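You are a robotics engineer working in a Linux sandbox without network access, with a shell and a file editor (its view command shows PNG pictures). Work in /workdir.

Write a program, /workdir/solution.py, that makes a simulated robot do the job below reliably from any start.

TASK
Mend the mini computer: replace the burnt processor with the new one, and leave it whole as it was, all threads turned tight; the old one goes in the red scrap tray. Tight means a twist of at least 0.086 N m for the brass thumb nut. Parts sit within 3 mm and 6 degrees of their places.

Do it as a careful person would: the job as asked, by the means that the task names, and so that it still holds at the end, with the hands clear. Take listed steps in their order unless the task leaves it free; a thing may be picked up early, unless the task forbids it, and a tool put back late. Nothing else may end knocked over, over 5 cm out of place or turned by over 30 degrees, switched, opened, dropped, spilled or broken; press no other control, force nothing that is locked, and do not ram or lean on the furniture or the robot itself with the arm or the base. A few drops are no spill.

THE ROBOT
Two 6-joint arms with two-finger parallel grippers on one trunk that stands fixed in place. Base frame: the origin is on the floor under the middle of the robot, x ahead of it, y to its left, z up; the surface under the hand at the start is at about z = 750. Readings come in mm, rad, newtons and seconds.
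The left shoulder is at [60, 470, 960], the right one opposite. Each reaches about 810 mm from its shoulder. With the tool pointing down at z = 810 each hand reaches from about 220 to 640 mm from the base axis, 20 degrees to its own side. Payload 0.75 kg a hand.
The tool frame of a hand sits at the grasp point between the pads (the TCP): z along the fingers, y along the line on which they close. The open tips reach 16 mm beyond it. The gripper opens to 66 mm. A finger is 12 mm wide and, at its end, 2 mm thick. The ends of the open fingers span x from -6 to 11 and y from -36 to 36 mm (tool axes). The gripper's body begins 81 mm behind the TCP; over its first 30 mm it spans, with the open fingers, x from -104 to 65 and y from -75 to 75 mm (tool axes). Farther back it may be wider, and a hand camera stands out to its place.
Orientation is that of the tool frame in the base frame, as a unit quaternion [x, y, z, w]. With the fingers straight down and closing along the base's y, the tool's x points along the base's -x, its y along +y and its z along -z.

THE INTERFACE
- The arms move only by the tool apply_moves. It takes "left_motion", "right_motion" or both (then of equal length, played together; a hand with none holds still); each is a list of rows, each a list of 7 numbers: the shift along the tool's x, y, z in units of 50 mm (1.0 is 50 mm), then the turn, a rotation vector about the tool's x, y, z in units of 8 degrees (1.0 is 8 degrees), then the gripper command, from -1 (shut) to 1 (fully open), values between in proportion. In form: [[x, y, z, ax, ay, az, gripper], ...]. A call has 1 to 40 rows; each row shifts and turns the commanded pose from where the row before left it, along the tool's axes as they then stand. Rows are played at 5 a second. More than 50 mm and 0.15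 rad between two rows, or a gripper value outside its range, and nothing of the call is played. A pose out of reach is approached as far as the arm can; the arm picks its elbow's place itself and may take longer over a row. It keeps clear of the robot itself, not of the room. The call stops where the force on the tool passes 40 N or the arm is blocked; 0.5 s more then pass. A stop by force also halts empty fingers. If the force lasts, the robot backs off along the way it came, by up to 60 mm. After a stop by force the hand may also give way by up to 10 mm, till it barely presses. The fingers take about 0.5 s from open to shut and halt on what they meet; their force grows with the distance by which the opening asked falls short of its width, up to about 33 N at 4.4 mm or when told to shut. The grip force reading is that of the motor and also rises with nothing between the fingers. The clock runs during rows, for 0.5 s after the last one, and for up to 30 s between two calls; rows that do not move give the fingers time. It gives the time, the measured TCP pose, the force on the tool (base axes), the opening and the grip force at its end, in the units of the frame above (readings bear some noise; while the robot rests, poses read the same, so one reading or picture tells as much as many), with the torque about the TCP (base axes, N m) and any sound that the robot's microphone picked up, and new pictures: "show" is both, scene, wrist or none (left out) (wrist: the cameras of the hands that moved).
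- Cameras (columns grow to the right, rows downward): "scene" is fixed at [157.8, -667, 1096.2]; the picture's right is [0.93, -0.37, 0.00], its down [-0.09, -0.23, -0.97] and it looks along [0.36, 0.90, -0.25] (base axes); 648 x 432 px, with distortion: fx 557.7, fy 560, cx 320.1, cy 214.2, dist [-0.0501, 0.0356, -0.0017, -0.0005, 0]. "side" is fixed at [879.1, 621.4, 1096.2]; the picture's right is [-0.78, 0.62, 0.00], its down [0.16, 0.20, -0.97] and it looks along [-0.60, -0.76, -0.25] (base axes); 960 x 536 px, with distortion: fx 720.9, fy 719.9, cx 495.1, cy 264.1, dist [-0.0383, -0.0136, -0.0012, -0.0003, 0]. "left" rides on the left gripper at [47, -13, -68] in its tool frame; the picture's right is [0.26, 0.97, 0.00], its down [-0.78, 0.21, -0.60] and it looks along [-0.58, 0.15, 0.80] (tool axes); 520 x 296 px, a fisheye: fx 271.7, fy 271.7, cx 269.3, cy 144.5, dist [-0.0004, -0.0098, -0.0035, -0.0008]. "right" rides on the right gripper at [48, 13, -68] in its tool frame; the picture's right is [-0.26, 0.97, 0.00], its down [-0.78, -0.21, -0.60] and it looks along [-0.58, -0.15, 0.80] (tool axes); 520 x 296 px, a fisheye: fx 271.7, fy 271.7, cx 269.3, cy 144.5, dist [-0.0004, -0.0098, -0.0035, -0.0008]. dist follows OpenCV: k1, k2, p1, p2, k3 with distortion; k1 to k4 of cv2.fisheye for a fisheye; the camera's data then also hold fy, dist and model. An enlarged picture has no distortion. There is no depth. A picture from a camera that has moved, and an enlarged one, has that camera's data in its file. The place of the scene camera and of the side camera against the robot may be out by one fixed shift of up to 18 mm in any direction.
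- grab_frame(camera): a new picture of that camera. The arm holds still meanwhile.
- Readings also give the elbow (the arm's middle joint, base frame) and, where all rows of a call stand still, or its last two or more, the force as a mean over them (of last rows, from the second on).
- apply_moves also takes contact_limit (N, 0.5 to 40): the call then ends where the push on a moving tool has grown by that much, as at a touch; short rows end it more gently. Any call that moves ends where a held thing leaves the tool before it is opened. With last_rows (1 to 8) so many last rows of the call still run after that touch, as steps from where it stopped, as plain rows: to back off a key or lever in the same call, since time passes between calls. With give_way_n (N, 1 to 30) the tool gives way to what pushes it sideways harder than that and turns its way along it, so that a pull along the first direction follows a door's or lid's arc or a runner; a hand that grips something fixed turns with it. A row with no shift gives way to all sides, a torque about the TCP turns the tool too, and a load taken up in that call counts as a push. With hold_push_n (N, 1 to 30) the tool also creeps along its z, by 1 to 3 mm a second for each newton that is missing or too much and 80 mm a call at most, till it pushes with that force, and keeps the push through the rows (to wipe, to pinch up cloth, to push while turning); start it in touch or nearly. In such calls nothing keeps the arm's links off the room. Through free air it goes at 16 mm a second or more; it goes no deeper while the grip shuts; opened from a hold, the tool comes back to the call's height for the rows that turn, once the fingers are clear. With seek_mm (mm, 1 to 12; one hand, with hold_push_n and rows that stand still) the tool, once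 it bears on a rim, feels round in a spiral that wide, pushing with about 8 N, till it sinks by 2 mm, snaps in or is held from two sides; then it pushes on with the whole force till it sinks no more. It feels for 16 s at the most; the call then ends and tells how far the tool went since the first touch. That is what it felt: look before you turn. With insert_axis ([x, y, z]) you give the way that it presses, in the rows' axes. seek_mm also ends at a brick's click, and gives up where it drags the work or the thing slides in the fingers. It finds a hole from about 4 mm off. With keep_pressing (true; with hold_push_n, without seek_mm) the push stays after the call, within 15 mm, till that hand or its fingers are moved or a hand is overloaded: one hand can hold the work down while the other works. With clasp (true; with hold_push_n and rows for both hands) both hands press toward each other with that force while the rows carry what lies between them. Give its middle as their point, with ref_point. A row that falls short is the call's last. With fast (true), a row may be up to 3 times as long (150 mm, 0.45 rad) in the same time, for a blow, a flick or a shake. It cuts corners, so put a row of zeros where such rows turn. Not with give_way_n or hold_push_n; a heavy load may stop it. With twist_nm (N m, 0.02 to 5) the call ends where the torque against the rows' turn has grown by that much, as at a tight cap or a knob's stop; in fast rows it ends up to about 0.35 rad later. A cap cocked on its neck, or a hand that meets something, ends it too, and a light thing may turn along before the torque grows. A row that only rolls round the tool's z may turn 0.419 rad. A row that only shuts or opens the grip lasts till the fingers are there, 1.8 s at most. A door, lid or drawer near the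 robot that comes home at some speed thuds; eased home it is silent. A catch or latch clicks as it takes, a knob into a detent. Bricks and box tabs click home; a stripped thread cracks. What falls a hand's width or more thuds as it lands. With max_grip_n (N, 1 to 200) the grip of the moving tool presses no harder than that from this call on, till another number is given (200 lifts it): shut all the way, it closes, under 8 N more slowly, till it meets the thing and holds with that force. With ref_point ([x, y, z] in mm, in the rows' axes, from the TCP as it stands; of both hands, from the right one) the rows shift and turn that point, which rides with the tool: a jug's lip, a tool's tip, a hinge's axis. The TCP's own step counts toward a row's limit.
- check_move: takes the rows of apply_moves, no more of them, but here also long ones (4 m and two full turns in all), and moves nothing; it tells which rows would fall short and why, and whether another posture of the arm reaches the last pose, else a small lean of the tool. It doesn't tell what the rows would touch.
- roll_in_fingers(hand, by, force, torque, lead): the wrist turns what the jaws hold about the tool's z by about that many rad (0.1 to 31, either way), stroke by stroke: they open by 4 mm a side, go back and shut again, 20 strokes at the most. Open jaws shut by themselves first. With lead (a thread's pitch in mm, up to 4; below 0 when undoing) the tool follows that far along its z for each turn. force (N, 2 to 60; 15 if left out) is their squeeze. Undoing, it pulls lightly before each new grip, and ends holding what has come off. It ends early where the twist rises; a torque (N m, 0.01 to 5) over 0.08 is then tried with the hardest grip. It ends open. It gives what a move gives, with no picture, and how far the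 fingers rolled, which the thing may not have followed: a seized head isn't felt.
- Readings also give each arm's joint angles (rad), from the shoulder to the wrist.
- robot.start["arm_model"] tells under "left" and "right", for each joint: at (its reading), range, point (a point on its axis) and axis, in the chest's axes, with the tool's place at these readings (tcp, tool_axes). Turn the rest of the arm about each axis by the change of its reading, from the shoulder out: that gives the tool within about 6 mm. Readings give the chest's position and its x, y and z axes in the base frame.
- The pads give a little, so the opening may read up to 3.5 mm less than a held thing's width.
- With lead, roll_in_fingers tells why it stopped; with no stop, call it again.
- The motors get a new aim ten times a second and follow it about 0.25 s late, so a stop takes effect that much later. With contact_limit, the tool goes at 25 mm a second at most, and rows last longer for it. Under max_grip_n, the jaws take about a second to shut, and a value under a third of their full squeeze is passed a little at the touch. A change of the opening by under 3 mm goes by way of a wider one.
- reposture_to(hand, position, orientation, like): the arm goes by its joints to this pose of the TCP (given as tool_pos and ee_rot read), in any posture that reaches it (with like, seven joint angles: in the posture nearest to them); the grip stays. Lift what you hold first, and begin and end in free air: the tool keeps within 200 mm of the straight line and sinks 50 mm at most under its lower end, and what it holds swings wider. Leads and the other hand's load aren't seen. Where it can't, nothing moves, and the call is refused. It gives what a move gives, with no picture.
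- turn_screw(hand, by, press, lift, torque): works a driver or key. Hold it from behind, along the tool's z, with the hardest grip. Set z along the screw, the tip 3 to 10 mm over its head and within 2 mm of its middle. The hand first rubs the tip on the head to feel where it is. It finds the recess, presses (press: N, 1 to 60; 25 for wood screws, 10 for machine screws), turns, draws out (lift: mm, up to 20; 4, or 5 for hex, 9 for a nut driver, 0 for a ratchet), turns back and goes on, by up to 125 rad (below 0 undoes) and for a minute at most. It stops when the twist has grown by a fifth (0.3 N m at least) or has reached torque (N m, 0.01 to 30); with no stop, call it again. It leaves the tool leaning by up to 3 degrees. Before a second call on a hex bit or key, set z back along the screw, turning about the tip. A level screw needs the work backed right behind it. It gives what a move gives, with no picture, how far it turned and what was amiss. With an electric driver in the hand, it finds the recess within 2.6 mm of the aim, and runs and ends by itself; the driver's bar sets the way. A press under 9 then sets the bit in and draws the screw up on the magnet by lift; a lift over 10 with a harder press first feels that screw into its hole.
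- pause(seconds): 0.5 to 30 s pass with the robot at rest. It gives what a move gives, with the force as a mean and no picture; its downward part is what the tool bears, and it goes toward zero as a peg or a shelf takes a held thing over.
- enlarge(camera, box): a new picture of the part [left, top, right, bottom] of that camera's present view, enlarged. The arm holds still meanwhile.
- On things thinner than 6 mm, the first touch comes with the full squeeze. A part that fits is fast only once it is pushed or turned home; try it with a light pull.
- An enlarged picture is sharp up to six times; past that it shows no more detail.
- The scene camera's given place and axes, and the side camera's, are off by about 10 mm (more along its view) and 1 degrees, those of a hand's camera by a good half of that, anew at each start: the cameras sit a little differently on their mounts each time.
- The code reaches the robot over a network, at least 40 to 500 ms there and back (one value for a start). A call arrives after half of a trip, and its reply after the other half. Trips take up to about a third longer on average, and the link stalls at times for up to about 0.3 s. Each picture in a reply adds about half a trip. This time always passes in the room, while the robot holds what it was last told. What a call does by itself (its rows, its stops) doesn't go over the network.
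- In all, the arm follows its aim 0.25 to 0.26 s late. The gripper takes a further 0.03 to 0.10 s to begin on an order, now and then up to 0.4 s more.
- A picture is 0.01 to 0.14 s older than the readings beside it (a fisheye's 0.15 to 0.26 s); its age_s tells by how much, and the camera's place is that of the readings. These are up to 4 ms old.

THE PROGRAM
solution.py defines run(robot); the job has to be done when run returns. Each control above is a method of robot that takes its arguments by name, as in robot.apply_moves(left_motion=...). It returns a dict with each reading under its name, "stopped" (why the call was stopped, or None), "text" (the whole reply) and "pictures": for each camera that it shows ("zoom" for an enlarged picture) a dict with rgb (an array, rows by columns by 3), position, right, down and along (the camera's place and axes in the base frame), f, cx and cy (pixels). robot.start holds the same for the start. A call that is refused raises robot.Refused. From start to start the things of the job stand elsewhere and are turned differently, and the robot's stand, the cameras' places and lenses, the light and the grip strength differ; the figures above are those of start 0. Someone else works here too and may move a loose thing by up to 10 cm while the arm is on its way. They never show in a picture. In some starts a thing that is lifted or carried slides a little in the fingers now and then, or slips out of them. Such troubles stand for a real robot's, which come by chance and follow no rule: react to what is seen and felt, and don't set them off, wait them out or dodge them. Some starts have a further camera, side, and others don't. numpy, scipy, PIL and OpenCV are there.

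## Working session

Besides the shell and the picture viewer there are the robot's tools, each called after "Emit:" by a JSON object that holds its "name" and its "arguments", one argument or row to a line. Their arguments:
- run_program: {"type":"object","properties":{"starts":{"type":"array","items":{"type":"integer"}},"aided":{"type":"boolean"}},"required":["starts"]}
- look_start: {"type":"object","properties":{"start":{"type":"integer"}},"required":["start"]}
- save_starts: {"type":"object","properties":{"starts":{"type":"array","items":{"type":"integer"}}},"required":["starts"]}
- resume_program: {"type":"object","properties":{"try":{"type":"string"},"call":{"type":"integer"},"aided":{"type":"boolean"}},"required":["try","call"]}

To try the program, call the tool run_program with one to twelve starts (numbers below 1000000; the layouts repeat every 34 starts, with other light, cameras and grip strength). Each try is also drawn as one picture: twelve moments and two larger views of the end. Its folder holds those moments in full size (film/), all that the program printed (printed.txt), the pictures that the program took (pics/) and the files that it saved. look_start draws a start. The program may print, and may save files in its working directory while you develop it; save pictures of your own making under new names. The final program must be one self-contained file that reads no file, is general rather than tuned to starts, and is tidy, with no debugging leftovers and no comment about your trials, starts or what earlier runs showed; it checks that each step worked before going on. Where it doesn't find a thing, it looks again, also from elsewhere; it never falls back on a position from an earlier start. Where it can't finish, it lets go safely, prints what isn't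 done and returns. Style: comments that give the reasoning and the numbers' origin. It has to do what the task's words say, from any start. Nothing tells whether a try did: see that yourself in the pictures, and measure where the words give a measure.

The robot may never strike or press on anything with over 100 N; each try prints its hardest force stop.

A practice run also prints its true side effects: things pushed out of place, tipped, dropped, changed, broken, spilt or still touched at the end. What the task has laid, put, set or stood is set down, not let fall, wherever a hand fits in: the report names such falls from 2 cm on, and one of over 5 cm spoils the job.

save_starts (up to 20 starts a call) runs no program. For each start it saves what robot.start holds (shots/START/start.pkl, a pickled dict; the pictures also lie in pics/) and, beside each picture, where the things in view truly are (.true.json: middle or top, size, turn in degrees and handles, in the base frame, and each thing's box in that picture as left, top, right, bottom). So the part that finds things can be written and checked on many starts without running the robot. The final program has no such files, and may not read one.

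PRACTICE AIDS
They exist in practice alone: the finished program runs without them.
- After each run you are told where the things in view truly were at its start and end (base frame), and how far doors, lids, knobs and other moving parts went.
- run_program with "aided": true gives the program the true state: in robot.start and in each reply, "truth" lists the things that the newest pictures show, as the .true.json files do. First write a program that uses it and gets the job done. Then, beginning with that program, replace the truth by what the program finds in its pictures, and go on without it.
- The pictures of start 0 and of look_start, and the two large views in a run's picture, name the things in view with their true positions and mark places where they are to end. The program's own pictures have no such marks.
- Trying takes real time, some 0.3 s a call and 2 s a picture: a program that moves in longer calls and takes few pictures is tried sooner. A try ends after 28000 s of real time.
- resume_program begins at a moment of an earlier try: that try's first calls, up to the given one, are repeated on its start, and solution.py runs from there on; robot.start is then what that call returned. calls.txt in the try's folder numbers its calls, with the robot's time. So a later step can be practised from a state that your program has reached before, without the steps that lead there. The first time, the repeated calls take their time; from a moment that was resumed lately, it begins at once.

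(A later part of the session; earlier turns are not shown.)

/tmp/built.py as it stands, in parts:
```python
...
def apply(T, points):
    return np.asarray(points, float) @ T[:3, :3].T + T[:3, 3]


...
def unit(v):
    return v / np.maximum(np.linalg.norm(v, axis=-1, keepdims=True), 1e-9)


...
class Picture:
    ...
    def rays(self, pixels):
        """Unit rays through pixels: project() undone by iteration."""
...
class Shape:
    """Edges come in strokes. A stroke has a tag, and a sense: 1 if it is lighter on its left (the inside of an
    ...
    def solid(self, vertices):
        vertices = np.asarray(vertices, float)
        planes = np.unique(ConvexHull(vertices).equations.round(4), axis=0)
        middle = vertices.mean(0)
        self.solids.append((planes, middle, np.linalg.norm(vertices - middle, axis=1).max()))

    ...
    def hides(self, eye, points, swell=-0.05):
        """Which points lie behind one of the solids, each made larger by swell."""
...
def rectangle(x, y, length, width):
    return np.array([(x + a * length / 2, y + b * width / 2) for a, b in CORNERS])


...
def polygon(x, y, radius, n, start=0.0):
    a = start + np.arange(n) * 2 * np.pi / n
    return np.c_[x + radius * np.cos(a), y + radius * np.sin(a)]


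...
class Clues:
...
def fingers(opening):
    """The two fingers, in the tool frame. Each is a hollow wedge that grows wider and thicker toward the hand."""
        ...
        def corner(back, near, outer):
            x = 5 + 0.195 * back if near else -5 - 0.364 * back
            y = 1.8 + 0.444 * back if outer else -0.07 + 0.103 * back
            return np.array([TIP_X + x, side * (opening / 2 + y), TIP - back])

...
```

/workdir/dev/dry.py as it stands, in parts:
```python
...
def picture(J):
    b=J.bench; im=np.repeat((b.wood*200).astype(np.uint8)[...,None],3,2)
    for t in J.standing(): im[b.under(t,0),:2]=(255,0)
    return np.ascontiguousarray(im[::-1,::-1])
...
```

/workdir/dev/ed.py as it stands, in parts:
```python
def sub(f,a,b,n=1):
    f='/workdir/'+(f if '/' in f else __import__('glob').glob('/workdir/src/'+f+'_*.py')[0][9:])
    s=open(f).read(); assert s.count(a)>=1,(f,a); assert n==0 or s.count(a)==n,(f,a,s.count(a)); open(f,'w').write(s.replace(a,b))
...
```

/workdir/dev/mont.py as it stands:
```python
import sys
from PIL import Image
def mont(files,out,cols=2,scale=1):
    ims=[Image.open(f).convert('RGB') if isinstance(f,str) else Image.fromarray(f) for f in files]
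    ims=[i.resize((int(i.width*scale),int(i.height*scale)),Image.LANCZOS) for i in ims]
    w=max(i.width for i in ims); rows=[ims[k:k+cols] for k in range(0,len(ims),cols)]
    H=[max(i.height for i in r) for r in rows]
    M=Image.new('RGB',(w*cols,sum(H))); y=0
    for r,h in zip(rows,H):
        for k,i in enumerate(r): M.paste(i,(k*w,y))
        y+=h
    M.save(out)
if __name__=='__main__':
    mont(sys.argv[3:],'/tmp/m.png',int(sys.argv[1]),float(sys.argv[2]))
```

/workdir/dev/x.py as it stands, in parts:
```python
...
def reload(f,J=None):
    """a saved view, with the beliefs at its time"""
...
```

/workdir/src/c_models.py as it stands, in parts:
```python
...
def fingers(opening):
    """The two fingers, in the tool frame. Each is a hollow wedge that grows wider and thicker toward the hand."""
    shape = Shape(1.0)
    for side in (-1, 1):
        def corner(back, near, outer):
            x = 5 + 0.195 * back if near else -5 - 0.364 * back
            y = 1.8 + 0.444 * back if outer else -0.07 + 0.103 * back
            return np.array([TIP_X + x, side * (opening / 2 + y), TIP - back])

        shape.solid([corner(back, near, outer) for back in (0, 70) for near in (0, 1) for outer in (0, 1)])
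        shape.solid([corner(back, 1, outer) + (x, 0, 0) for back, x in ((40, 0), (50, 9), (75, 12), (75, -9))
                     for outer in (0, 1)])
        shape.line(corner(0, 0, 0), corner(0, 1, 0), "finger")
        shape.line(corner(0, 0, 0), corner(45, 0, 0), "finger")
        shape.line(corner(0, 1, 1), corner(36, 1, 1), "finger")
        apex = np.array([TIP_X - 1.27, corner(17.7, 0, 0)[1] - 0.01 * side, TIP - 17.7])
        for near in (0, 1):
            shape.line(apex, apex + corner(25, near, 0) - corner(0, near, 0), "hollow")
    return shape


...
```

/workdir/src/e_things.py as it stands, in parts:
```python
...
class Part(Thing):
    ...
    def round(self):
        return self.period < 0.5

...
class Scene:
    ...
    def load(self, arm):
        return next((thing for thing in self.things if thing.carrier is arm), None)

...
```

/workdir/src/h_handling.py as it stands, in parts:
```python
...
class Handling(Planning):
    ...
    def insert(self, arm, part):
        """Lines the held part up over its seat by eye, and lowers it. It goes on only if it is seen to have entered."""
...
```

```bash
cd /workdir; cat dev/x.py; cat dev/v.py; cat /tmp/f.sh; cat dev/ed.py
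```

```text
"""dev harness: logging wrappers round the real program"""
from v import *
import v as _v, os, json, time, functools, traceback
LOG=open('log.txt','a') if os.path.basename(os.path.dirname(os.getcwd()))=='runs' else sys.stdout
depth=[0]
def log(*a): print(' '*depth[0]+' '.join(str(x) for x in a),file=LOG,flush=True)
class Rec:
    def __init__(s,robot): s.robot=robot; s.start=robot.start; s.n=0; s.t=0; s.Refused=robot.Refused; s.truth=robot.start.get('truth'); s.pics=0
    last={}
    def watch(s):
        for t in s.truth:
            if 'centre' not in t or 'yaw' not in t or 'nut' in t['name']: continue
            c=np.array(t['centre']); o=s.last.get(t['name']); s.last[t['name']]=c
            if o is not None and np.linalg.norm(c-o)>25: log('TRUE',t['name'],o,'->',c,t['yaw'],t['tilt'])
    def __getattr__(s,name):
        f=getattr(s.robot,name)
        def call(**k):
            r=f(**k); s.n+=1; s.t=r.get('time_s',s.t); s.pics+=name in('enlarge','grab_frame')
            if r.get('truth'): s.truth=r['truth']; s.watch()
            extra=[l[:200] for l in r['text'].split('\n') if not l.startswith(('time_s','left_','right_','stops so far','chest','left joints','right joints'))]
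            if extra and name not in('enlarge','grab_frame'): log('##',s.n,name,{a:b for a,b in k.items() if 'motion' not in a},extra)
            return r
        return call
def tr(robot,*names): return [(t['name'][:9],t['centre'],t['yaw'],t['tilt']) for t in robot.truth or [] if 'yaw' in t and 'centre' in t and any(n in t['name'] for n in names)]
def brief(a):
    if isinstance(a,Thing): return a.name[4:] if a.name[0]=='t' else 'nut%d'%(a.seat[0,3]>0)
    if isinstance(a,Arm): return a.side[0].upper()
    if isinstance(a,np.ndarray) and a.shape==(4,4): return '%s@%.0f'%(a[:3,3].round(1),(yaw_of(a) if a[2,2]>0 else heading(a))/DEG)
    if isinstance(a,(View,Fit)): return type(a).__name__
    if isinstance(a,float): return '%.2f'%a
    if isinstance(a,(tuple,list)): return '('+','.join(brief(x) for x in a)+')'
    if callable(a): return getattr(a,'__name__','f')
    return str(a)
def six(g): return '%s %s'%(g[:3].round(1),(g[3:]/DEG).round(1))
def wrapm(cls,name,make):
    for c in cls.__mro__:
        if name in c.__dict__: setattr(c,name,functools.wraps(c.__dict__[name])(make(c.__dict__[name]))); return
def traced(f):
    def g(s,*a,**k):
        log('>',s.robot.n,'t%.0f'%s.robot.t,f.__name__,*map(brief,a),*['%s=%s'%(x,brief(y)) for x,y in k.items()]); depth[0]+=1
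        try: r=f(s,*a,**k)
        except Trouble as e: log('TROUBLE',e); raise
        finally: depth[0]-=1
        if r is not None: log('<',f.__name__,brief(r))
        return r
    return g
PEND=[None]; SAVE=dict(views=True,pickles=True)
def flush():
    if PEND[0]:
        n,v,items=PEND[0]; PEND[0]=None
        im=draw(v.picture,[(sh,inv(v.camera)@T) for sh,T in items],[(a,inv(v.camera)@b) for a,b,_ in v.hiders])
        cv2.putText(im,str(n),(3,15),0,.5,(0,255,255)); cv2.imwrite('%03d_v.jpg'%n,im[...,::-1],[cv2.IMWRITE_JPEG_QUALITY,88])
def state_of(J): 
    c=copy.copy(J); c.robot=None; return c
def dump(J,f,extra):
    r=J.robot; J.robot=J.left.robot=J.right.robot=None
    keep=[(a,a.reply,a.lens.maps) for a in(J.left,J.right)]
    for a,_,_ in keep: a.reply={k:x for k,x in a.reply.items() if k not in('pictures','truth','arm_model')}; a.lens.maps={}
    try: pickle.dump((r.n,J,extra),open(f,'wb'))
    finally:
        J.robot=J.left.robot=J.right.robot=r
        for a,x,m in keep: a.reply=x
def viewing(f):
    def g(s,arm,*a,**k):
        flush(); v=f(s,arm,*a,**k); PEND[0]=(s.robot.n,v,[]); s.robot.seen=v
        if SAVE['pickles']:
            p=v.picture; pickle.dump(dict(jpg=cv2.imencode('.png',p.rgb)[1],lens={k:getattr(p,k) for k in('f','centre','model','dist','cast')},camera=v.camera,tool=arm.T,gap=arm.gap,side=arm.side,q=arm.q,
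              things=[(t.local,s.things.index(t.carrier) if isinstance(t.carrier,Thing) else t.carrier and t.carrier.side) for t in s.things],truth=s.robot.truth,bench=s.bench.height),open('%03d_v.pkl'%s.robot.n,'wb'))
        return v
    return g
def fitting(f):
    def g(s,view,thing,T,shift,angle,but=()):
        t=time.process_time(); r=f(s,view,thing,T,shift,angle,but); more=''
        if isinstance(thing.carrier,Arm): more='hand '+six(gap_between(inv(pointing_down((0,0,0))),inv(thing.carrier.T)@r.T))
        if isinstance(thing,Part) and s.computer.known and np.linalg.norm((inv(s.computer.T@thing.seat)@r.T)[:3,3])<40:
            D=inv(s.computer.T@thing.seat)@r.T; more+=' SEAT %s tilt %.1f yaw %.1f'%(D[:3,3].round(1),tilt_of(D)/DEG,0 if thing.round else yaw_of(D)/DEG)
        if thing is s.computer: more='at '+brief(r.T)
        log(s.robot.n,'fit',brief(thing),'%.2f/%d'%(r.score,r.count),'' if r.good else 'BAD',six(gap_between(T,r.T)),more,'%.1fs'%(time.process_time()-t))
        if PEND[0] and PEND[0][1].picture is view.picture: PEND[0][2].append((s.whole(thing,but),r.T))
        return r
    return g
def moving(f):
    def g(a,*goals,**k):
        try: return f(a,*goals,**k)
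        finally:
            r=a.reply; e=a.T[:3,3]-goals[-1][:3,3]
            log(a.robot.n,'move',brief(goals[-1]),'err',e.round(1),(turn_of(a.T[:3,:3]@goals[-1][:3,:3].T)/DEG).round(1),'F',r[a.side+'_force'],*(['gap',a.gap] if a.opening==0 else []))
    return g
def gripping(f):
    def g(a,o):
        z=a.T[:3,3]; f(a,o); log(a.robot.n,'grip',o,'->',a.gap,a.reply[a.side+'_grasp_force'],'moved',(a.T[:3,3]-z).round(1))
    return g
def rolling(f):
    def g(a,*x,**k):
        r=f(a,*x,**k); log(a.robot.n,'roll',*map(brief,x),k,'-> %.3f'%a.rolled,a.reply[a.side+'_torque'],'gap',a.gap); return r
    return g
def calibrating(f):
    def g(s,arm,*a,**k):
        try: return f(s,arm,*a,**k)
        finally: log('offsets',arm.offsets/DEG,brief(s.computer.T))
    return g
def searching(f):
    def g(*a,**k):
        t=time.process_time(); r=f(*a,**k); log('search',[(brief(T),round(x,2)) for T,x in r],'%.1fs'%(time.process_time()-t)); return r
    return g
def locating(f):
    def g(views,shape,*a,**k):
        r=f(views,shape,*a,**k)
        if 'finger' in shape.tags: log('fingers %.2f'%r.score,six(gap_between(np.eye(4),r.T)))
        return r
    return g
def keeping(f):
    def g(s,*a,**k):
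        dump(s,'job_%03d.pkl'%s.robot.n,None); return f(s,*a,**k)
    return g
def instrument():
    top=_v.__dict__.get('Repair',Looking)
    wrapm(top,'view',viewing); wrapm(top,'overview',viewing); wrapm(top,'fit',fitting); wrapm(top,'calibrate',calibrating)
    wrapm(Arm,'move',moving); wrapm(Arm,'grip',gripping); wrapm(Arm,'roll',rolling)
    _v.search=searching(_v.search); _v.locate=locating(_v.locate)
    for n in 'learn_eye calibrate hunt find survey withdraw take set_down let_go insert unscrew screw_down park seek examine any_grip slide scrap recover attempt parking work_place hand_over marked_corner refind homing'.split(): wrapm(top,n,traced)
    wrapm(top,'attempt',keeping); _v.print=lambda *a:log('PRINT',*a)
def job(robot,f):
    robot.n,s,_=pickle.load(open(f,'rb')); s.robot=s.left.robot=s.right.robot=robot
    for a in(s.left,s.right): a.take(robot.start)
    return s
def reload(f,J=None):
    """a saved view, with the beliefs at its time"""
    d=pickle.load(open(f,'rb')); L=d['lens']
    p=Picture(dict(rgb=cv2.imdecode(d['jpg'],1),f=L['f'][0],fy=L['f'][1],cx=L['centre'][0],cy=L['centre'][1],model=L['model'],dist=L['dist'],right=[1,0,0],down=[0,1,0],along=[0,0,1],position=[0,0,0]),L['cast'])
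    class Rb: start=pickle.load(open('/workdir/shots/0/start.pkl','rb')); n=0; t=0
    J=J or _v.__dict__.get('Repair',Looking)(Rb); J.bench.height=d['bench']
    class A(Arm):
        def __init__(s): s.side=d['side']
        T=d['tool']
    hand=A()
    for t,(local,c) in zip(J.things,d['things']): t.local=local; t.carrier=J.things[c] if isinstance(c,int) else c and hand
    return J,View(p,d['camera'],[(fingers(d['gap']),d['tool'],1.0)]),d
def bench_map(J,scale=2):
    b=J.bench; im=np.repeat((b.wood*200).astype(np.uint8)[...,None],3,2); im[b.from_edge(np.stack([b.x,b.y],-1))<0,2]=255
    for t in J.standing(): im[b.under(t,0),:2]=(255,0)
    return cv2.resize(im[::-1,::-1],None,fx=scale,fy=scale,interpolation=cv2.INTER_NEAREST)
def loud(f):
    def g(*a,**k):
        try: return f(*a,**k)
        except Trouble: raise
        except Exception: log(traceback.format_exc()); raise
    g.__name__=f.__name__
    return g
def drive(robot,first=0,last=99,pkl=None,before=None):
    instrument(); robot=Rec(robot); J=job(robot,pkl) if pkl else Repair(robot); t0=time.time(); robot.t=robot.start['time_s']
    Repair.recover=loud(Repair.recover); k=name=None
    try:
        if before: before(J)
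        for k,(name,step,*a) in list(enumerate(J.mending()+J.tidying()))[first:last]:
            log('=== step',k,name,'call',robot.n,'t',robot.t)
            if not J.attempt(loud(step),*a): print('FAILED',k,name); break
            if k==0: cv2.imwrite('map.png',bench_map(J)[...,::-1])
        else:
            if last==99: J.attempt(J.stand_clear,tries=3)
            dump(J,'job_%03d.pkl'%robot.n,None); print('done')
    except Exception: print('step',k,name,traceback.format_exc().split('\n')[-2]); log(traceback.format_exc())
    flush(); print('sim',robot.t,'pics',robot.pics,'real %.0f cpu %.0f'%(time.time()-t0,time.process_time()),'MB',__import__('resource').getrusage(0).ru_maxrss//1024)
    return J
import sys,glob,pickle; sys.path.insert(0,'/workdir/dev')
for f in sorted(glob.glob('/workdir/src/[a-y]_*.py')): exec(compile(open(f).read(),f,'exec'),globals())
from mont import mont
def draw(pic,items,hid=(),scale=1,col=None):
    im=cv2.resize(pic.rgb,None,fx=scale,fy=scale,interpolation=cv2.INTER_CUBIC)
    cols=[(255,0,0),(0,255,255),(255,255,0),(255,0,255),(0,255,0),(255,128,0)]
    for k,(sh,T) in enumerate(items):
        P,t,st=sh.edges(inv(T)[:3,3]); V=apply(T,P); ok=np.ones(len(P),bool)
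        for s2,T2 in list(items)+list(hid): ok&=~s2.hides(inv(T2)[:3,3],apply(inv(T2),V))
        u=pic.project(V); ok&=pic.holds(u,0)
        for p in (u[ok]+.5)*scale-.5: cv2.circle(im,(int(p[0]*16+.5),int(p[1]*16+.5)),int(16*.6),col or cols[k%6],-1,cv2.LINE_AA,4)
    return im
def rect(pic,T,z,x,y,res,grid=10):
    X,Y=np.meshgrid(np.arange(x[0],x[1],res),np.arange(y[1],y[0],-res))
    u=pic.project(apply(T,np.stack([X,Y,0*X+z],-1))); im=pic.sample(u,pic.rgb); im[~pic.holds(u,0)]=0
    if grid:
        o=im.copy()
        for g in range(int(np.ceil(x[0]/grid))*grid,int(x[1]),grid):
            c=round((g-x[0])/res); cv2.line(o,(c,0),(c,o.shape[0]),(255,255,0),1); cv2.putText(im,str(g),(c+1,10),0,.35,(255,255,0)); cv2.putText(o,str(g),(c+1,10),0,.35,(255,255,0))
        for g in range(int(np.ceil(y[0]/grid))*grid,int(y[1]),grid):
            c=round((y[1]-g)/res); cv2.line(o,(0,c),(o.shape[1],c),(255,255,0),1); cv2.putText(im,str(g),(0,c-1),0,.35,(255,255,0)); cv2.putText(o,str(g),(0,c-1),0,.35,(255,255,0))
        im=cv2.addWeighted(im,.7,o,.3,0)
    return im
def pnp(pic,P,u,T0):
    from scipy.optimize import least_squares
    r=least_squares(lambda s:(pic.project(apply(nudge(T0,s),P))-u).ravel(),np.zeros(6),x_scale=[1,1,1,.01,.01,.01])
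    return nudge(T0,r.x),np.abs(r.fun).max()
def rd(r,h): return pose(r[h+'_tool_pos'],Rotation.from_quat(r[h+'_ee_rot']).as_matrix())
np.set_printoptions(precision=2,suppress=True,linewidth=200)
# f run start a b
awk -v a=$3 -v b=$4 '{if($1=="##"||$1==">")n=$2; else if($1+0>0)n=$1} n+0>=a&&n+0<=b' /workdir/runs/$1_start$2/log.txt | cut -c1-${5:-150}
def sub(f,a,b,n=1):
    f='/workdir/'+(f if '/' in f else __import__('glob').glob('/workdir/src/'+f+'_*.py')[0][9:])
    s=open(f).read(); assert s.count(a)>=1,(f,a); assert n==0 or s.count(a)==n,(f,a,s.count(a)); open(f,'w').write(s.replace(a,b))
def cut(f,start,end,new):
    f=__import__('glob').glob('/workdir/src/'+f+'_*.py')[0]; s=open(f).read(); assert s.count(start)==1,(start,s.count(start)); i=s.index(start); j=s.index(end,i) if end else len(s)
    open(f,'w').write(s[:i]+new+s[j:])
```

```bash
cd /workdir; grep -n "PRINT\|STEP" runs/034_start221/log.txt | cut -c1-170 | head -70; echo; grep -n "PRINT\|STEP" runs/034_start227/log.txt | cut -c1-170 | head -70
```

```text
290: PRINT Setback: the thumb nut has rolled out of the fingers.
349: PRINT Setback: a thumb nut isn't seen where it should be.
402: PRINT Setback: a thumb nut isn't seen where it should be.
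534: PRINT Setback: the thumb nut has rolled out of the fingers.
582: PRINT Setback: the thumb nut has rolled out of the fingers.
678: PRINT Setback: the thumb nut has rolled out of the fingers.
722: PRINT Setback: a thumb nut isn't seen where it should be.
773: PRINT Setback: a thumb nut isn't seen where it should be.
826: PRINT Setback: a thumb nut isn't seen where it should be.
1088: PRINT Setback: a thumb nut isn't seen where it should be.
1136: PRINT Setback: a thumb nut isn't seen where it should be.
1189: PRINT Setback: a thumb nut isn't seen where it should be.
1235: PRINT Setback: a thumb nut isn't seen where it should be.
1283: PRINT Setback: a thumb nut isn't seen where it should be.
1331: PRINT Setback: a thumb nut isn't seen where it should be.
1378: PRINT Setback: a thumb nut isn't seen where it should be.
1427: PRINT Setback: a thumb nut isn't seen where it should be.
1476: PRINT Setback: a thumb nut isn't seen where it should be.
1525: PRINT Setback: a thumb nut isn't seen where it should be.

292: PRINT Setback: the thumb nut has rolled out of the fingers.
500: PRINT Setback: something is in the way of a thumb nut.
794: PRINT Setback: the left arm was stopped: stopped in row 8 (left hand): the held thing left the tool; the commanded pose is now the measured one.
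855: PRINT Setback: the new processor isn't seen where it should be.
1021: PRINT Setback: the fingers didn't get down beside the clamp bar.
1092: PRINT Setback: the fingers didn't get down beside the clamp bar.
1150: PRINT Setback: a thumb nut isn't seen where it should be.
1238: PRINT Setback: a thumb nut hangs askew in the fingers.
1264: PRINT Setback: something is in the way of a thumb nut.
1281: PRINT Setback: something is in the way of a thumb nut.
1301: PRINT Setback: the left arm was stopped: stopped in row 4 (left hand): the force on the tool passed its limit at 40 N (the readings are from after the stop); the co
1321: PRINT Setback: the left arm was stopped: stopped in row 4 (left hand): the force on the tool passed its limit at 50 N (the readings are from after the stop); the co
1366: PRINT Setback: a thumb nut hangs askew in the fingers.
1378: PRINT Setback: something is in the way of a thumb nut.
1419: PRINT Setback: a thumb nut isn't seen where it should be.
1433: PRINT Setback: something is in the way of a thumb nut.
```

```bash
cd /workdir; export OMP_NUM_THREADS=1 OPENBLAS_NUM_THREADS=1; cat > /tmp/ov.py <<'E'
import sys; sys.path.insert(0,'/workdir/dev')
from x import *
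def mask(view,d,shape=None,swell=0):
    p=view.picture; pix=np.stack(np.meshgrid(np.arange(0,p.width,3.),np.arange(0,p.height,3.)),-1)
    eye=inv(d['tool'])@view.camera
    ends=apply(eye,300*p.rays(pix.reshape(-1,2)))
    out=p.rgb.copy()
    sh=shape or fingers(d['gap'])
    for k,s in enumerate(sh.solids):
        one=Shape(); one.solids=[s]
        m=one.hides(eye[:3,3],ends,swell).reshape(pix.shape[:2]).astype(np.uint8)
        m=cv2.resize(m,(p.width,p.height),interpolation=cv2.INTER_NEAREST)
        c,_=cv2.findContours(m,cv2.RETR_LIST,cv2.CHAIN_APPROX_NONE); cv2.drawContours(out,c,-1,[(255,0,0),(0,255,0),(0,128,255)][k%(len(sh.solids)//2)],1)
    return out,eye
if __name__=='__main__':
    ims=[]
    for f in sys.argv[1:]:
        J,view,d=reload('/workdir/runs/'+f+'_v.pkl'); o,eye=mask(view,d); print(f,eye[:3,3],d['gap'],o.shape)
        g=(255*(o/255.)**0.6).astype(np.uint8)
        ims.append(cv2.resize(g,(600,600),interpolation=cv2.INTER_AREA))
    while len(ims)%3: ims.append(0*ims[0])
    cv2.imwrite('/tmp/m.png',np.vstack([np.hstack(ims[i:i+3]) for i in range(0,len(ims),3)])[...,::-1])
E
ls runs/034_start221/*_v.pkl | tr '\n' ' ' | sed 's/runs.034_start221.//g;s/_v.pkl//g' | cut -c1-600; echo; python /tmp/ov.py 034_start221/186 034_start221/217 034_start221/261
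```

```text
007 008 010 012 014 016 018 020 021 023 025 027 029 031 032 034 036 041 043 049 051 055 066 069 071 073 075 077 079 081 085 087 092 094 097 1004 100 107 113 119 125 131 138 145 153 159 167 174 178 186 190 201 203 205 207 210 217 221 226 230 235 237 239 241 243 245 247 249 251 253 257 261 264 266 276 279 281 283 286 289 297 304 313 322 330 336 345 350 354 364 366 368 370 373 381 385 395 397 399 403 406 414 418 423 427 432 436 441 445 454 456 458 461 466 471 475 480 482 484 486 488 490 492 494 496 498 504 506 511 513 515 517 519 521 523 525 527 529 532 534 538 541 543 558 561 563 565 568 572 574

034_start221/186 [ 40.97 -23.38 -75.66] 16.7 (520, 520, 3)
034_start221/217 [ 40.97 -23.38 -75.66] 16.4 (520, 520, 3)
034_start221/261 [ 40.97 -23.38 -75.66] 16.8 (520, 520, 3)
```

View /tmp/m.png

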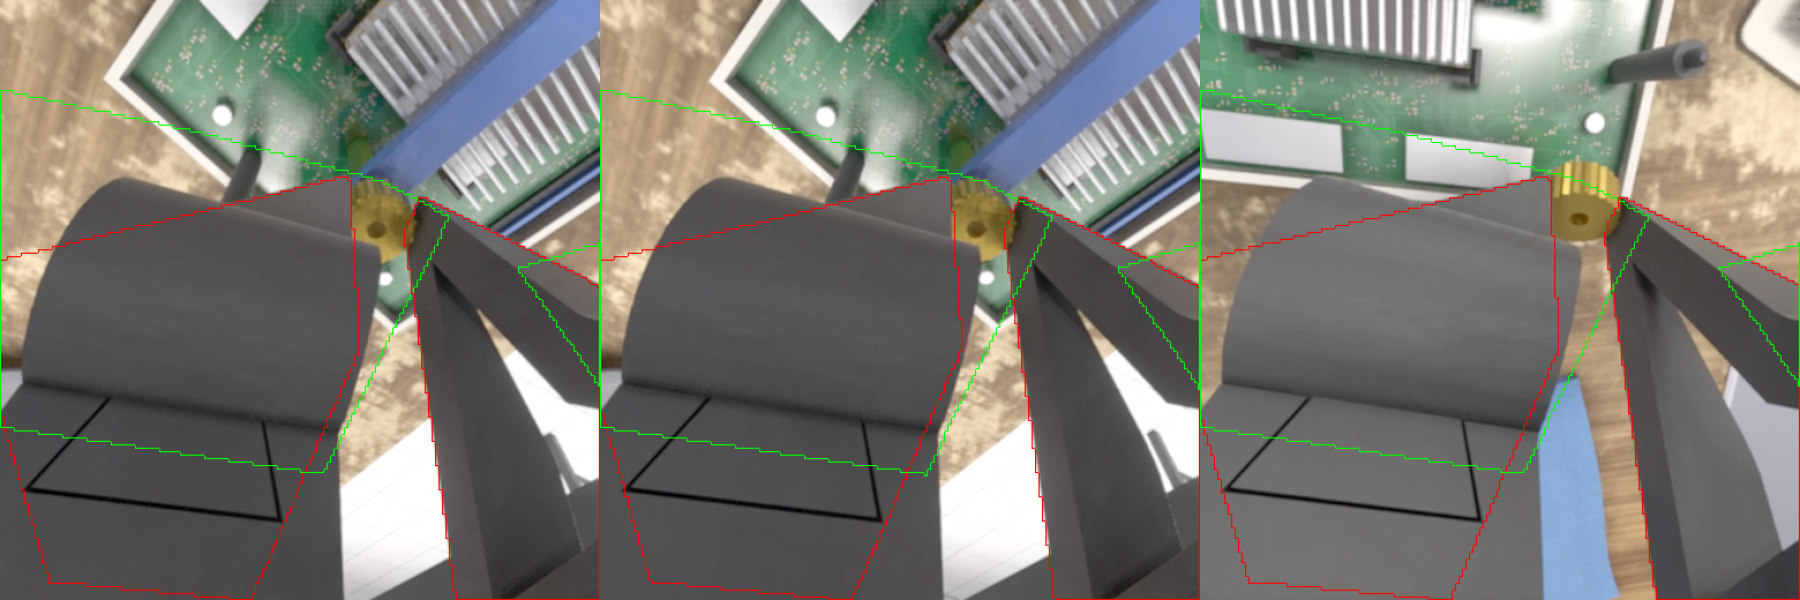

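```bash
cd /workdir; export OMP_NUM_THREADS=1 OPENBLAS_NUM_THREADS=1; cat > /tmp/eyes.py <<'E'
import sys; sys.path.insert(0,'/workdir/dev')
from x import *
import glob
for r in sorted(glob.glob('/workdir/runs/03[34]_start*')):
    got={}
    for f in sorted(glob.glob(r+'/*_v.pkl')):
        d=pickle.load(open(f,'rb'))
        if d['side']!='left': continue
        e=(inv(d['tool'])@d['camera'])[:3,3]
        k='bar' if 9<d['gap']<12.5 else 'nut' if 15<d['gap']<18 else None
        if k and k not in got: got[k]=os.path.basename(f)[:-6]
        if len(got)==2: break
    print(os.path.basename(r),e.round(1),got)
E
python /tmp/eyes.py
```

```text
033_start204 [ 38.  -15.4 -61.1] {'nut': '131', 'bar': '226'}
033_start205 [ 49.6  -7.9 -71.3] {'nut': '167', 'bar': '259'}
033_start206 [ 51.4 -13.  -71.3] {'nut': '129', 'bar': '215'}
033_start207 [ 49.1 -11.3 -69.2] {'nut': '106', 'bar': '193'}
033_start208 [ 49.8  -2.7 -61.9] {'nut': '104', 'bar': '200'}
033_start209 [ 41.6  -8.3 -62.3] {'nut': '125', 'bar': '217'}
033_start210 [ 42.6 -13.  -72.8] {'nut': '112', 'bar': '201'}
033_start211 [ 49.3 -14.9 -68.7] {'nut': '115', 'bar': '217'}
033_start212 [ 54.9 -14.8 -74.5] {'nut': '162', 'bar': '278'}
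033_start213 [ 48.6 -17.1 -70.4] {'nut': '118', 'bar': '208'}
033_start214 [ 43.5 -14.4 -66.9] {'nut': '120', 'bar': '212'}
033_start215 [ 46.8 -16.9 -68.4] {'nut': '107', 'bar': '207'}
034_start216 [ 50.8 -12.8 -69.6] {'nut': '115', 'bar': '216'}
034_start217 [ 40.7 -13.7 -72. ] {'nut': '127', 'bar': '213'}
034_start218 [ 48.6 -15.  -72. ] {'nut': '136', 'bar': '229'}
034_start219 [ 44.  -11.8 -65.4] {'nut': '154', 'bar': '234'}
034_start220 [ 49.1 -17.6 -70.7] {'nut': '134', 'bar': '219'}
034_start221 [ 41.  -23.4 -75.7] {'nut': '1004', 'bar': '572'}
034_start222 [ 51.5 -14.8 -78. ] {'nut': '140', 'bar': '242'}
034_start223 [ 47.8  -7.5 -77.4] {'nut': '170', 'bar': '256'}
034_start224 [ 48.1  -9.2 -74.3] {'nut': '115', 'bar': '214'}
034_start225 [ 45.2 -15.5 -70.9] {'nut': '114', 'bar': '197'}
034_start226 [ 50.8 -15.7 -70.1] {'nut': '141', 'bar': '236'}
034_start227 [ 41.5 -20.  -75.3] {'nut': '120', 'bar': '443'}
```

```bash
cd /workdir; export OMP_NUM_THREADS=1 OPENBLAS_NUM_THREADS=1; python /tmp/ov.py 034_start221/572 034_start227/443 033_start204/131 034_start222/140 033_start212/162 033_start208/104
```

```text
034_start221/572 [ 40.97 -23.38 -75.66] 10.8 (520, 520, 3)
034_start227/443 [ 41.51 -20.03 -75.34] 10.9 (520, 520, 3)
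033_start204/131 [ 37.97 -15.44 -61.12] 16.4 (520, 520, 3)
034_start222/140 [ 51.48 -14.82 -77.99] 16.9 (520, 520, 3)
033_start212/162 [ 54.89 -14.76 -74.49] 16.6 (520, 520, 3)
033_start208/104 [ 49.84  -2.74 -61.93] 16.7 (520, 520, 3)
```

View /tmp/m.png

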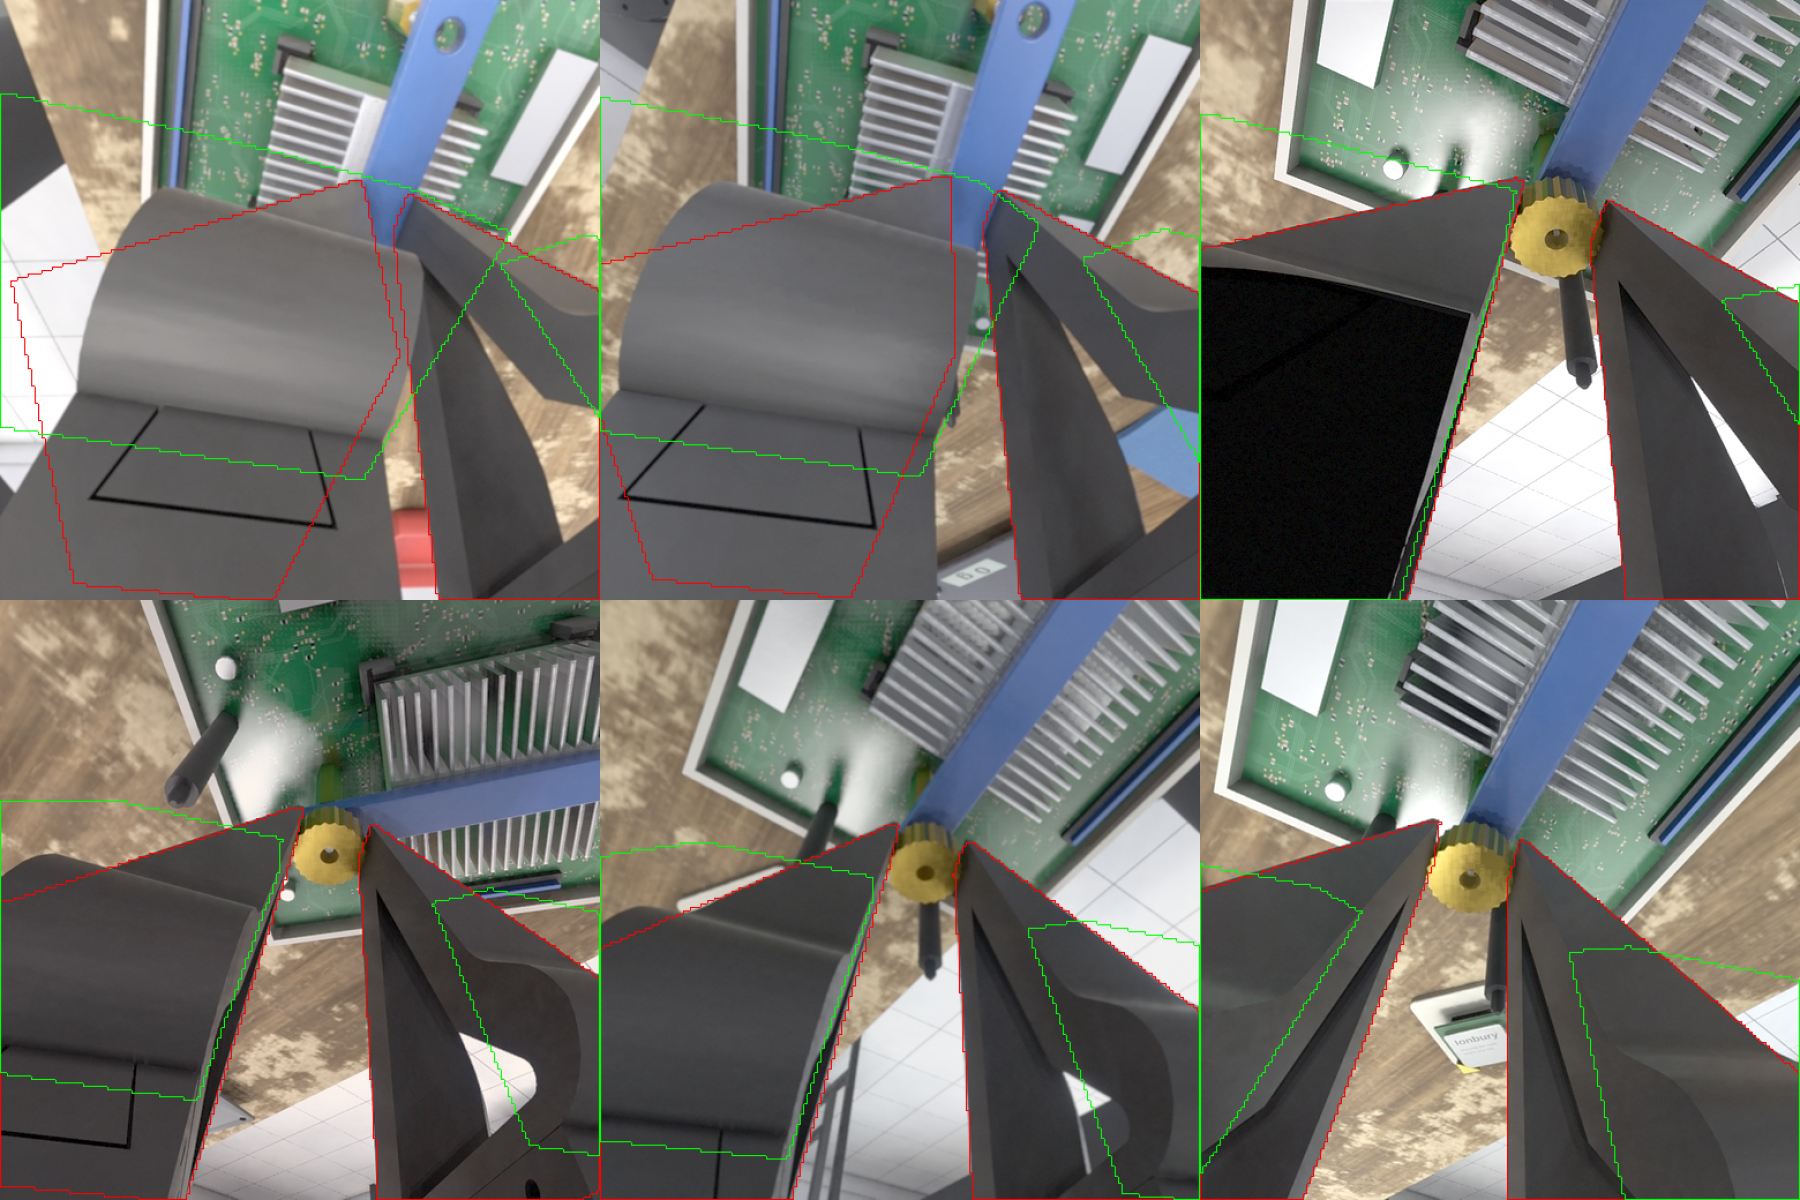

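```bash
cd /workdir; export OMP_NUM_THREADS=1 OPENBLAS_NUM_THREADS=1; cat > /tmp/b.py <<'E'
import sys; sys.path.insert(0,'/workdir/dev')
from x import *
obs={'034_start221/186':dict(top=[(130,179),(250,212),(372,245)],crease=[(22,383),(338,430)],inner=[(379,262),(370,330),(355,385),(338,430)],outer=[(100,195),(70,235),(35,310),(22,383)]),
'034_start221/572':dict(top=[(160,187),(410,254)],crease=[(78,392),(385,440)],inner=[(420,270),(405,360)],outer=[(100,260),(78,392)]),
'034_start227/443':dict(top=[(115,182),(370,245)],crease=[(20,385),(338,435)],inner=[(378,262),(365,350)],outer=[(50,250),(20,385)]),
'034_start222/140':dict(top=[(55,254),(250,306)],crease=[(10,445),(195,467)],inner=[],outer=[]),
'033_start212/162':dict(top=[(40,307),(243,354)],crease=[(0,510),(190,530)],inner=[],outer=[])}
R={}
for f,o in obs.items():
    J,view,d=reload('/workdir/runs/'+f+'_v.pkl'); eye=inv(d['tool'])@view.camera
    R[f]=(eye[:3,3],d['gap'],{k:(view.picture.rays((np.array(v,float)+.5)*520/600-.5)@eye[:3,:3].T if v else np.zeros((0,3))) for k,v in o.items()})
def side(e,r,p): 
    u=unit(r[:,[0,2]]); w=np.array(p)-e[[0,2]]; return u[:,0]*w[1]-u[:,1]*w[0]
r=least_squares(lambda p:np.concatenate([side(e,o['crease'],p) for e,g,o in R.values()]),[30,-60]); print('crease',r.x,r.fun)
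c=r.x
r=least_squares(lambda p:np.r_[np.concatenate([np.abs(side(e,o['top'],p[:2]))-p[2] for e,g,o in R.values()]),np.hypot(*(p[:2]-c))-p[2]],[20,-50,12]); print('circle',r.x,r.fun)
p=r.x
for e,g,o in R.values():
  for k in('top','crease','inner','outer'):
    for ray in o[k]:
        u=ray[[0,2]]; w=e[[0,2]]-p[:2]; a=u@u; b=u@w; D=b*b-a*(w@w-p[2]**2); t=(-b-np.sqrt(max(D,0)))/a; P=e+t*ray; back=16-P[2]
        print(k,P.round(1),'back %.1f'%back,'y-gap/2 %.1f'%(-P[1]-g/2),'inner %.1f outer %.1f nearx %.1f'%(-.07+.103*back,1.8+.444*back,7.8+.195*back))
E
python /tmp/b.py
```

```text
crease [ 18.15 -58.79] [-0.11  0.15 -0.11  0.    0.06  0.13 -0.31  0.05  0.02  0.11]
circle [ 18.22 -50.24   8.55] [ 0.27 -0.03 -0.34  0.22 -0.34  0.16 -0.1   0.58 -0.44  0.49 -0.47  0.  ]
top [ 26.1 -33.8 -46.3] back 62.3 y-gap/2 25.4 inner 6.3 outer 29.4 nearx 19.9
top [ 26.1 -25.  -47. ] back 63.0 y-gap/2 16.6 inner 6.4 outer 29.8 nearx 20.1
top [ 26.6 -15.8 -48.5] back 64.5 y-gap/2 7.5 inner 6.6 outer 30.4 nearx 20.4
crease [ 18.  -35.5 -58.8] back 74.8 y-gap/2 27.1 inner 7.6 outer 35.0 nearx 22.4
crease [ 18.4 -16.4 -58.8] back 74.8 y-gap/2 8.0 inner 7.6 outer 35.0 nearx 22.4
inner [ 26.7 -15.6 -51. ] back 67.0 y-gap/2 7.3 inner 6.8 outer 31.5 nearx 20.9
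inner [ 24.7 -16.  -55.8] back 71.8 y-gap/2 7.7 inner 7.3 outer 33.7 nearx 21.8
inner [ 21.9 -16.3 -58. ] back 74.0 y-gap/2 7.9 inner 7.5 outer 34.6 nearx 22.2
inner [ 18.4 -16.4 -58.8] back 74.8 y-gap/2 8.0 inner 7.6 outer 35.0 nearx 22.4
outer [ 26.8 -34.  -50.7] back 66.7 y-gap/2 25.7 inner 6.8 outer 31.4 nearx 20.8
outer [ 25.8 -34.3 -54.2] back 70.2 y-gap/2 25.9 inner 7.2 outer 33.0 nearx 21.5
outer [ 22.7 -34.8 -57.5] back 73.5 y-gap/2 26.5 inner 7.5 outer 34.4 nearx 22.1
outer [ 18.  -35.5 -58.8] back 74.8 y-gap/2 27.1 inner 7.6 outer 35.0 nearx 22.4
top [ 26.  -31.7 -46.3] back 62.3 y-gap/2 26.3 inner 6.3 outer 29.4 nearx 19.9
top [ 26.6 -12.9 -48.5] back 64.5 y-gap/2 7.5 inner 6.6 outer 30.4 nearx 20.4
crease [ 18.  -32.4 -58.8] back 74.8 y-gap/2 27.0 inner 7.6 outer 35.0 nearx 22.4
crease [ 18.1 -13.  -58.8] back 74.8 y-gap/2 7.6 inner 7.6 outer 35.0 nearx 22.4
inner [ 26.8 -12.6 -50.8] back 66.8 y-gap/2 7.2 inner 6.8 outer 31.4 nearx 20.8
inner [ 23.7 -13.5 -56.8] back 72.8 y-gap/2 8.1 inner 7.4 outer 34.1 nearx 22.0
outer [ 25.2 -32.3 -55.2] back 71.2 y-gap/2 26.9 inner 7.3 outer 33.4 nearx 21.7
outer [ 18.  -32.4 -58.8] back 74.8 y-gap/2 27.0 inner 7.6 outer 35.0 nearx 22.4
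top [ 25.9 -31.7 -46.1] back 62.1 y-gap/2 26.2 inner 6.3 outer 29.4 nearx 19.9
top [ 26.3 -12.6 -47.3] back 63.3 y-gap/2 7.1 inner 6.5 outer 29.9 nearx 20.2
crease [ 18.3 -32.4 -58.8] back 74.8 y-gap/2 27.0 inner 7.6 outer 35.0 nearx 22.4
crease [ 18.4 -13.1 -58.8] back 74.8 y-gap/2 7.7 inner 7.6 outer 35.0 nearx 22.4
inner [ 26.8 -12.4 -50.4] back 66.4 y-gap/2 7.0 inner 6.8 outer 31.3 nearx 20.7
inner [ 24.1 -12.9 -56.5] back 72.5 y-gap/2 7.5 inner 7.4 outer 34.0 nearx 21.9
outer [ 25.4 -31.9 -54.8] back 70.8 y-gap/2 26.4 inner 7.2 outer 33.3 nearx 21.6
outer [ 18.3 -32.4 -58.8] back 74.8 y-gap/2 27.0 inner 7.6 outer 35.0 nearx 22.4
top [ 25.4 -33.4 -44.6] back 60.6 y-gap/2 25.0 inner 6.2 outer 28.7 nearx 19.6
top [ 26.2 -15.2 -47.2] back 63.2 y-gap/2 6.7 inner 6.4 outer 29.9 nearx 20.1
crease [ 17.4 -30.6 -58.8] back 74.8 y-gap/2 22.1 inner 7.6 outer 35.0 nearx 22.4
crease [ 18.3 -16.7 -58.8] back 74.8 y-gap/2 8.2 inner 7.6 outer 35.0 nearx 22.4
top [ 24.7 -33.6 -43.9] back 59.9 y-gap/2 25.3 inner 6.1 outer 28.4 nearx 19.5
top [ 25.9 -14.8 -46.4] back 62.4 y-gap/2 6.5 inner 6.4 outer 29.5 nearx 20.0
crease [ 18.2 -29.8 -58.8] back 74.8 y-gap/2 21.5 inner 7.6 outer 35.0 nearx 22.4
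crease [ 18.4 -16.  -58.8] back 74.8 y-gap/2 7.7 inner 7.6 outer 35.0 nearx 22.4
```

```bash
cd /workdir; export OMP_NUM_THREADS=1 OPENBLAS_NUM_THREADS=1; cp -r src /tmp/src_034; python - <<'E'
import sys; sys.path.insert(0,'dev')
from ed import *
sub('c','''        shape.solid([corner(back, 1, outer) + (x, 0, 0) for back, x in ((40, 0), (50, 9), (75, 12), (75, -9))
                     for outer in (0, 1)])
''','''        for outline in (polygon(18.2, -50.2, 8.7, 16), rectangle(0, -72, 37, 36)):      # a round knuckle, and the root
            shape.solid([(x, side * (opening / 2 + y), z) for x, z in outline for y in (7.2, 27)])
''')
E
python /tmp/ov.py 034_start221/186 034_start227/443 033_start204/131 034_start222/140 033_start212/162 033_start208/104
```

```text
034_start221/186 [ 40.97 -23.38 -75.66] 16.7 (520, 520, 3)
034_start227/443 [ 41.51 -20.03 -75.34] 10.9 (520, 520, 3)
033_start204/131 [ 37.97 -15.44 -61.12] 16.4 (520, 520, 3)
034_start222/140 [ 51.48 -14.82 -77.99] 16.9 (520, 520, 3)
033_start212/162 [ 54.89 -14.76 -74.49] 16.6 (520, 520, 3)
033_start208/104 [ 49.84  -2.74 -61.93] 16.7 (520, 520, 3)
```

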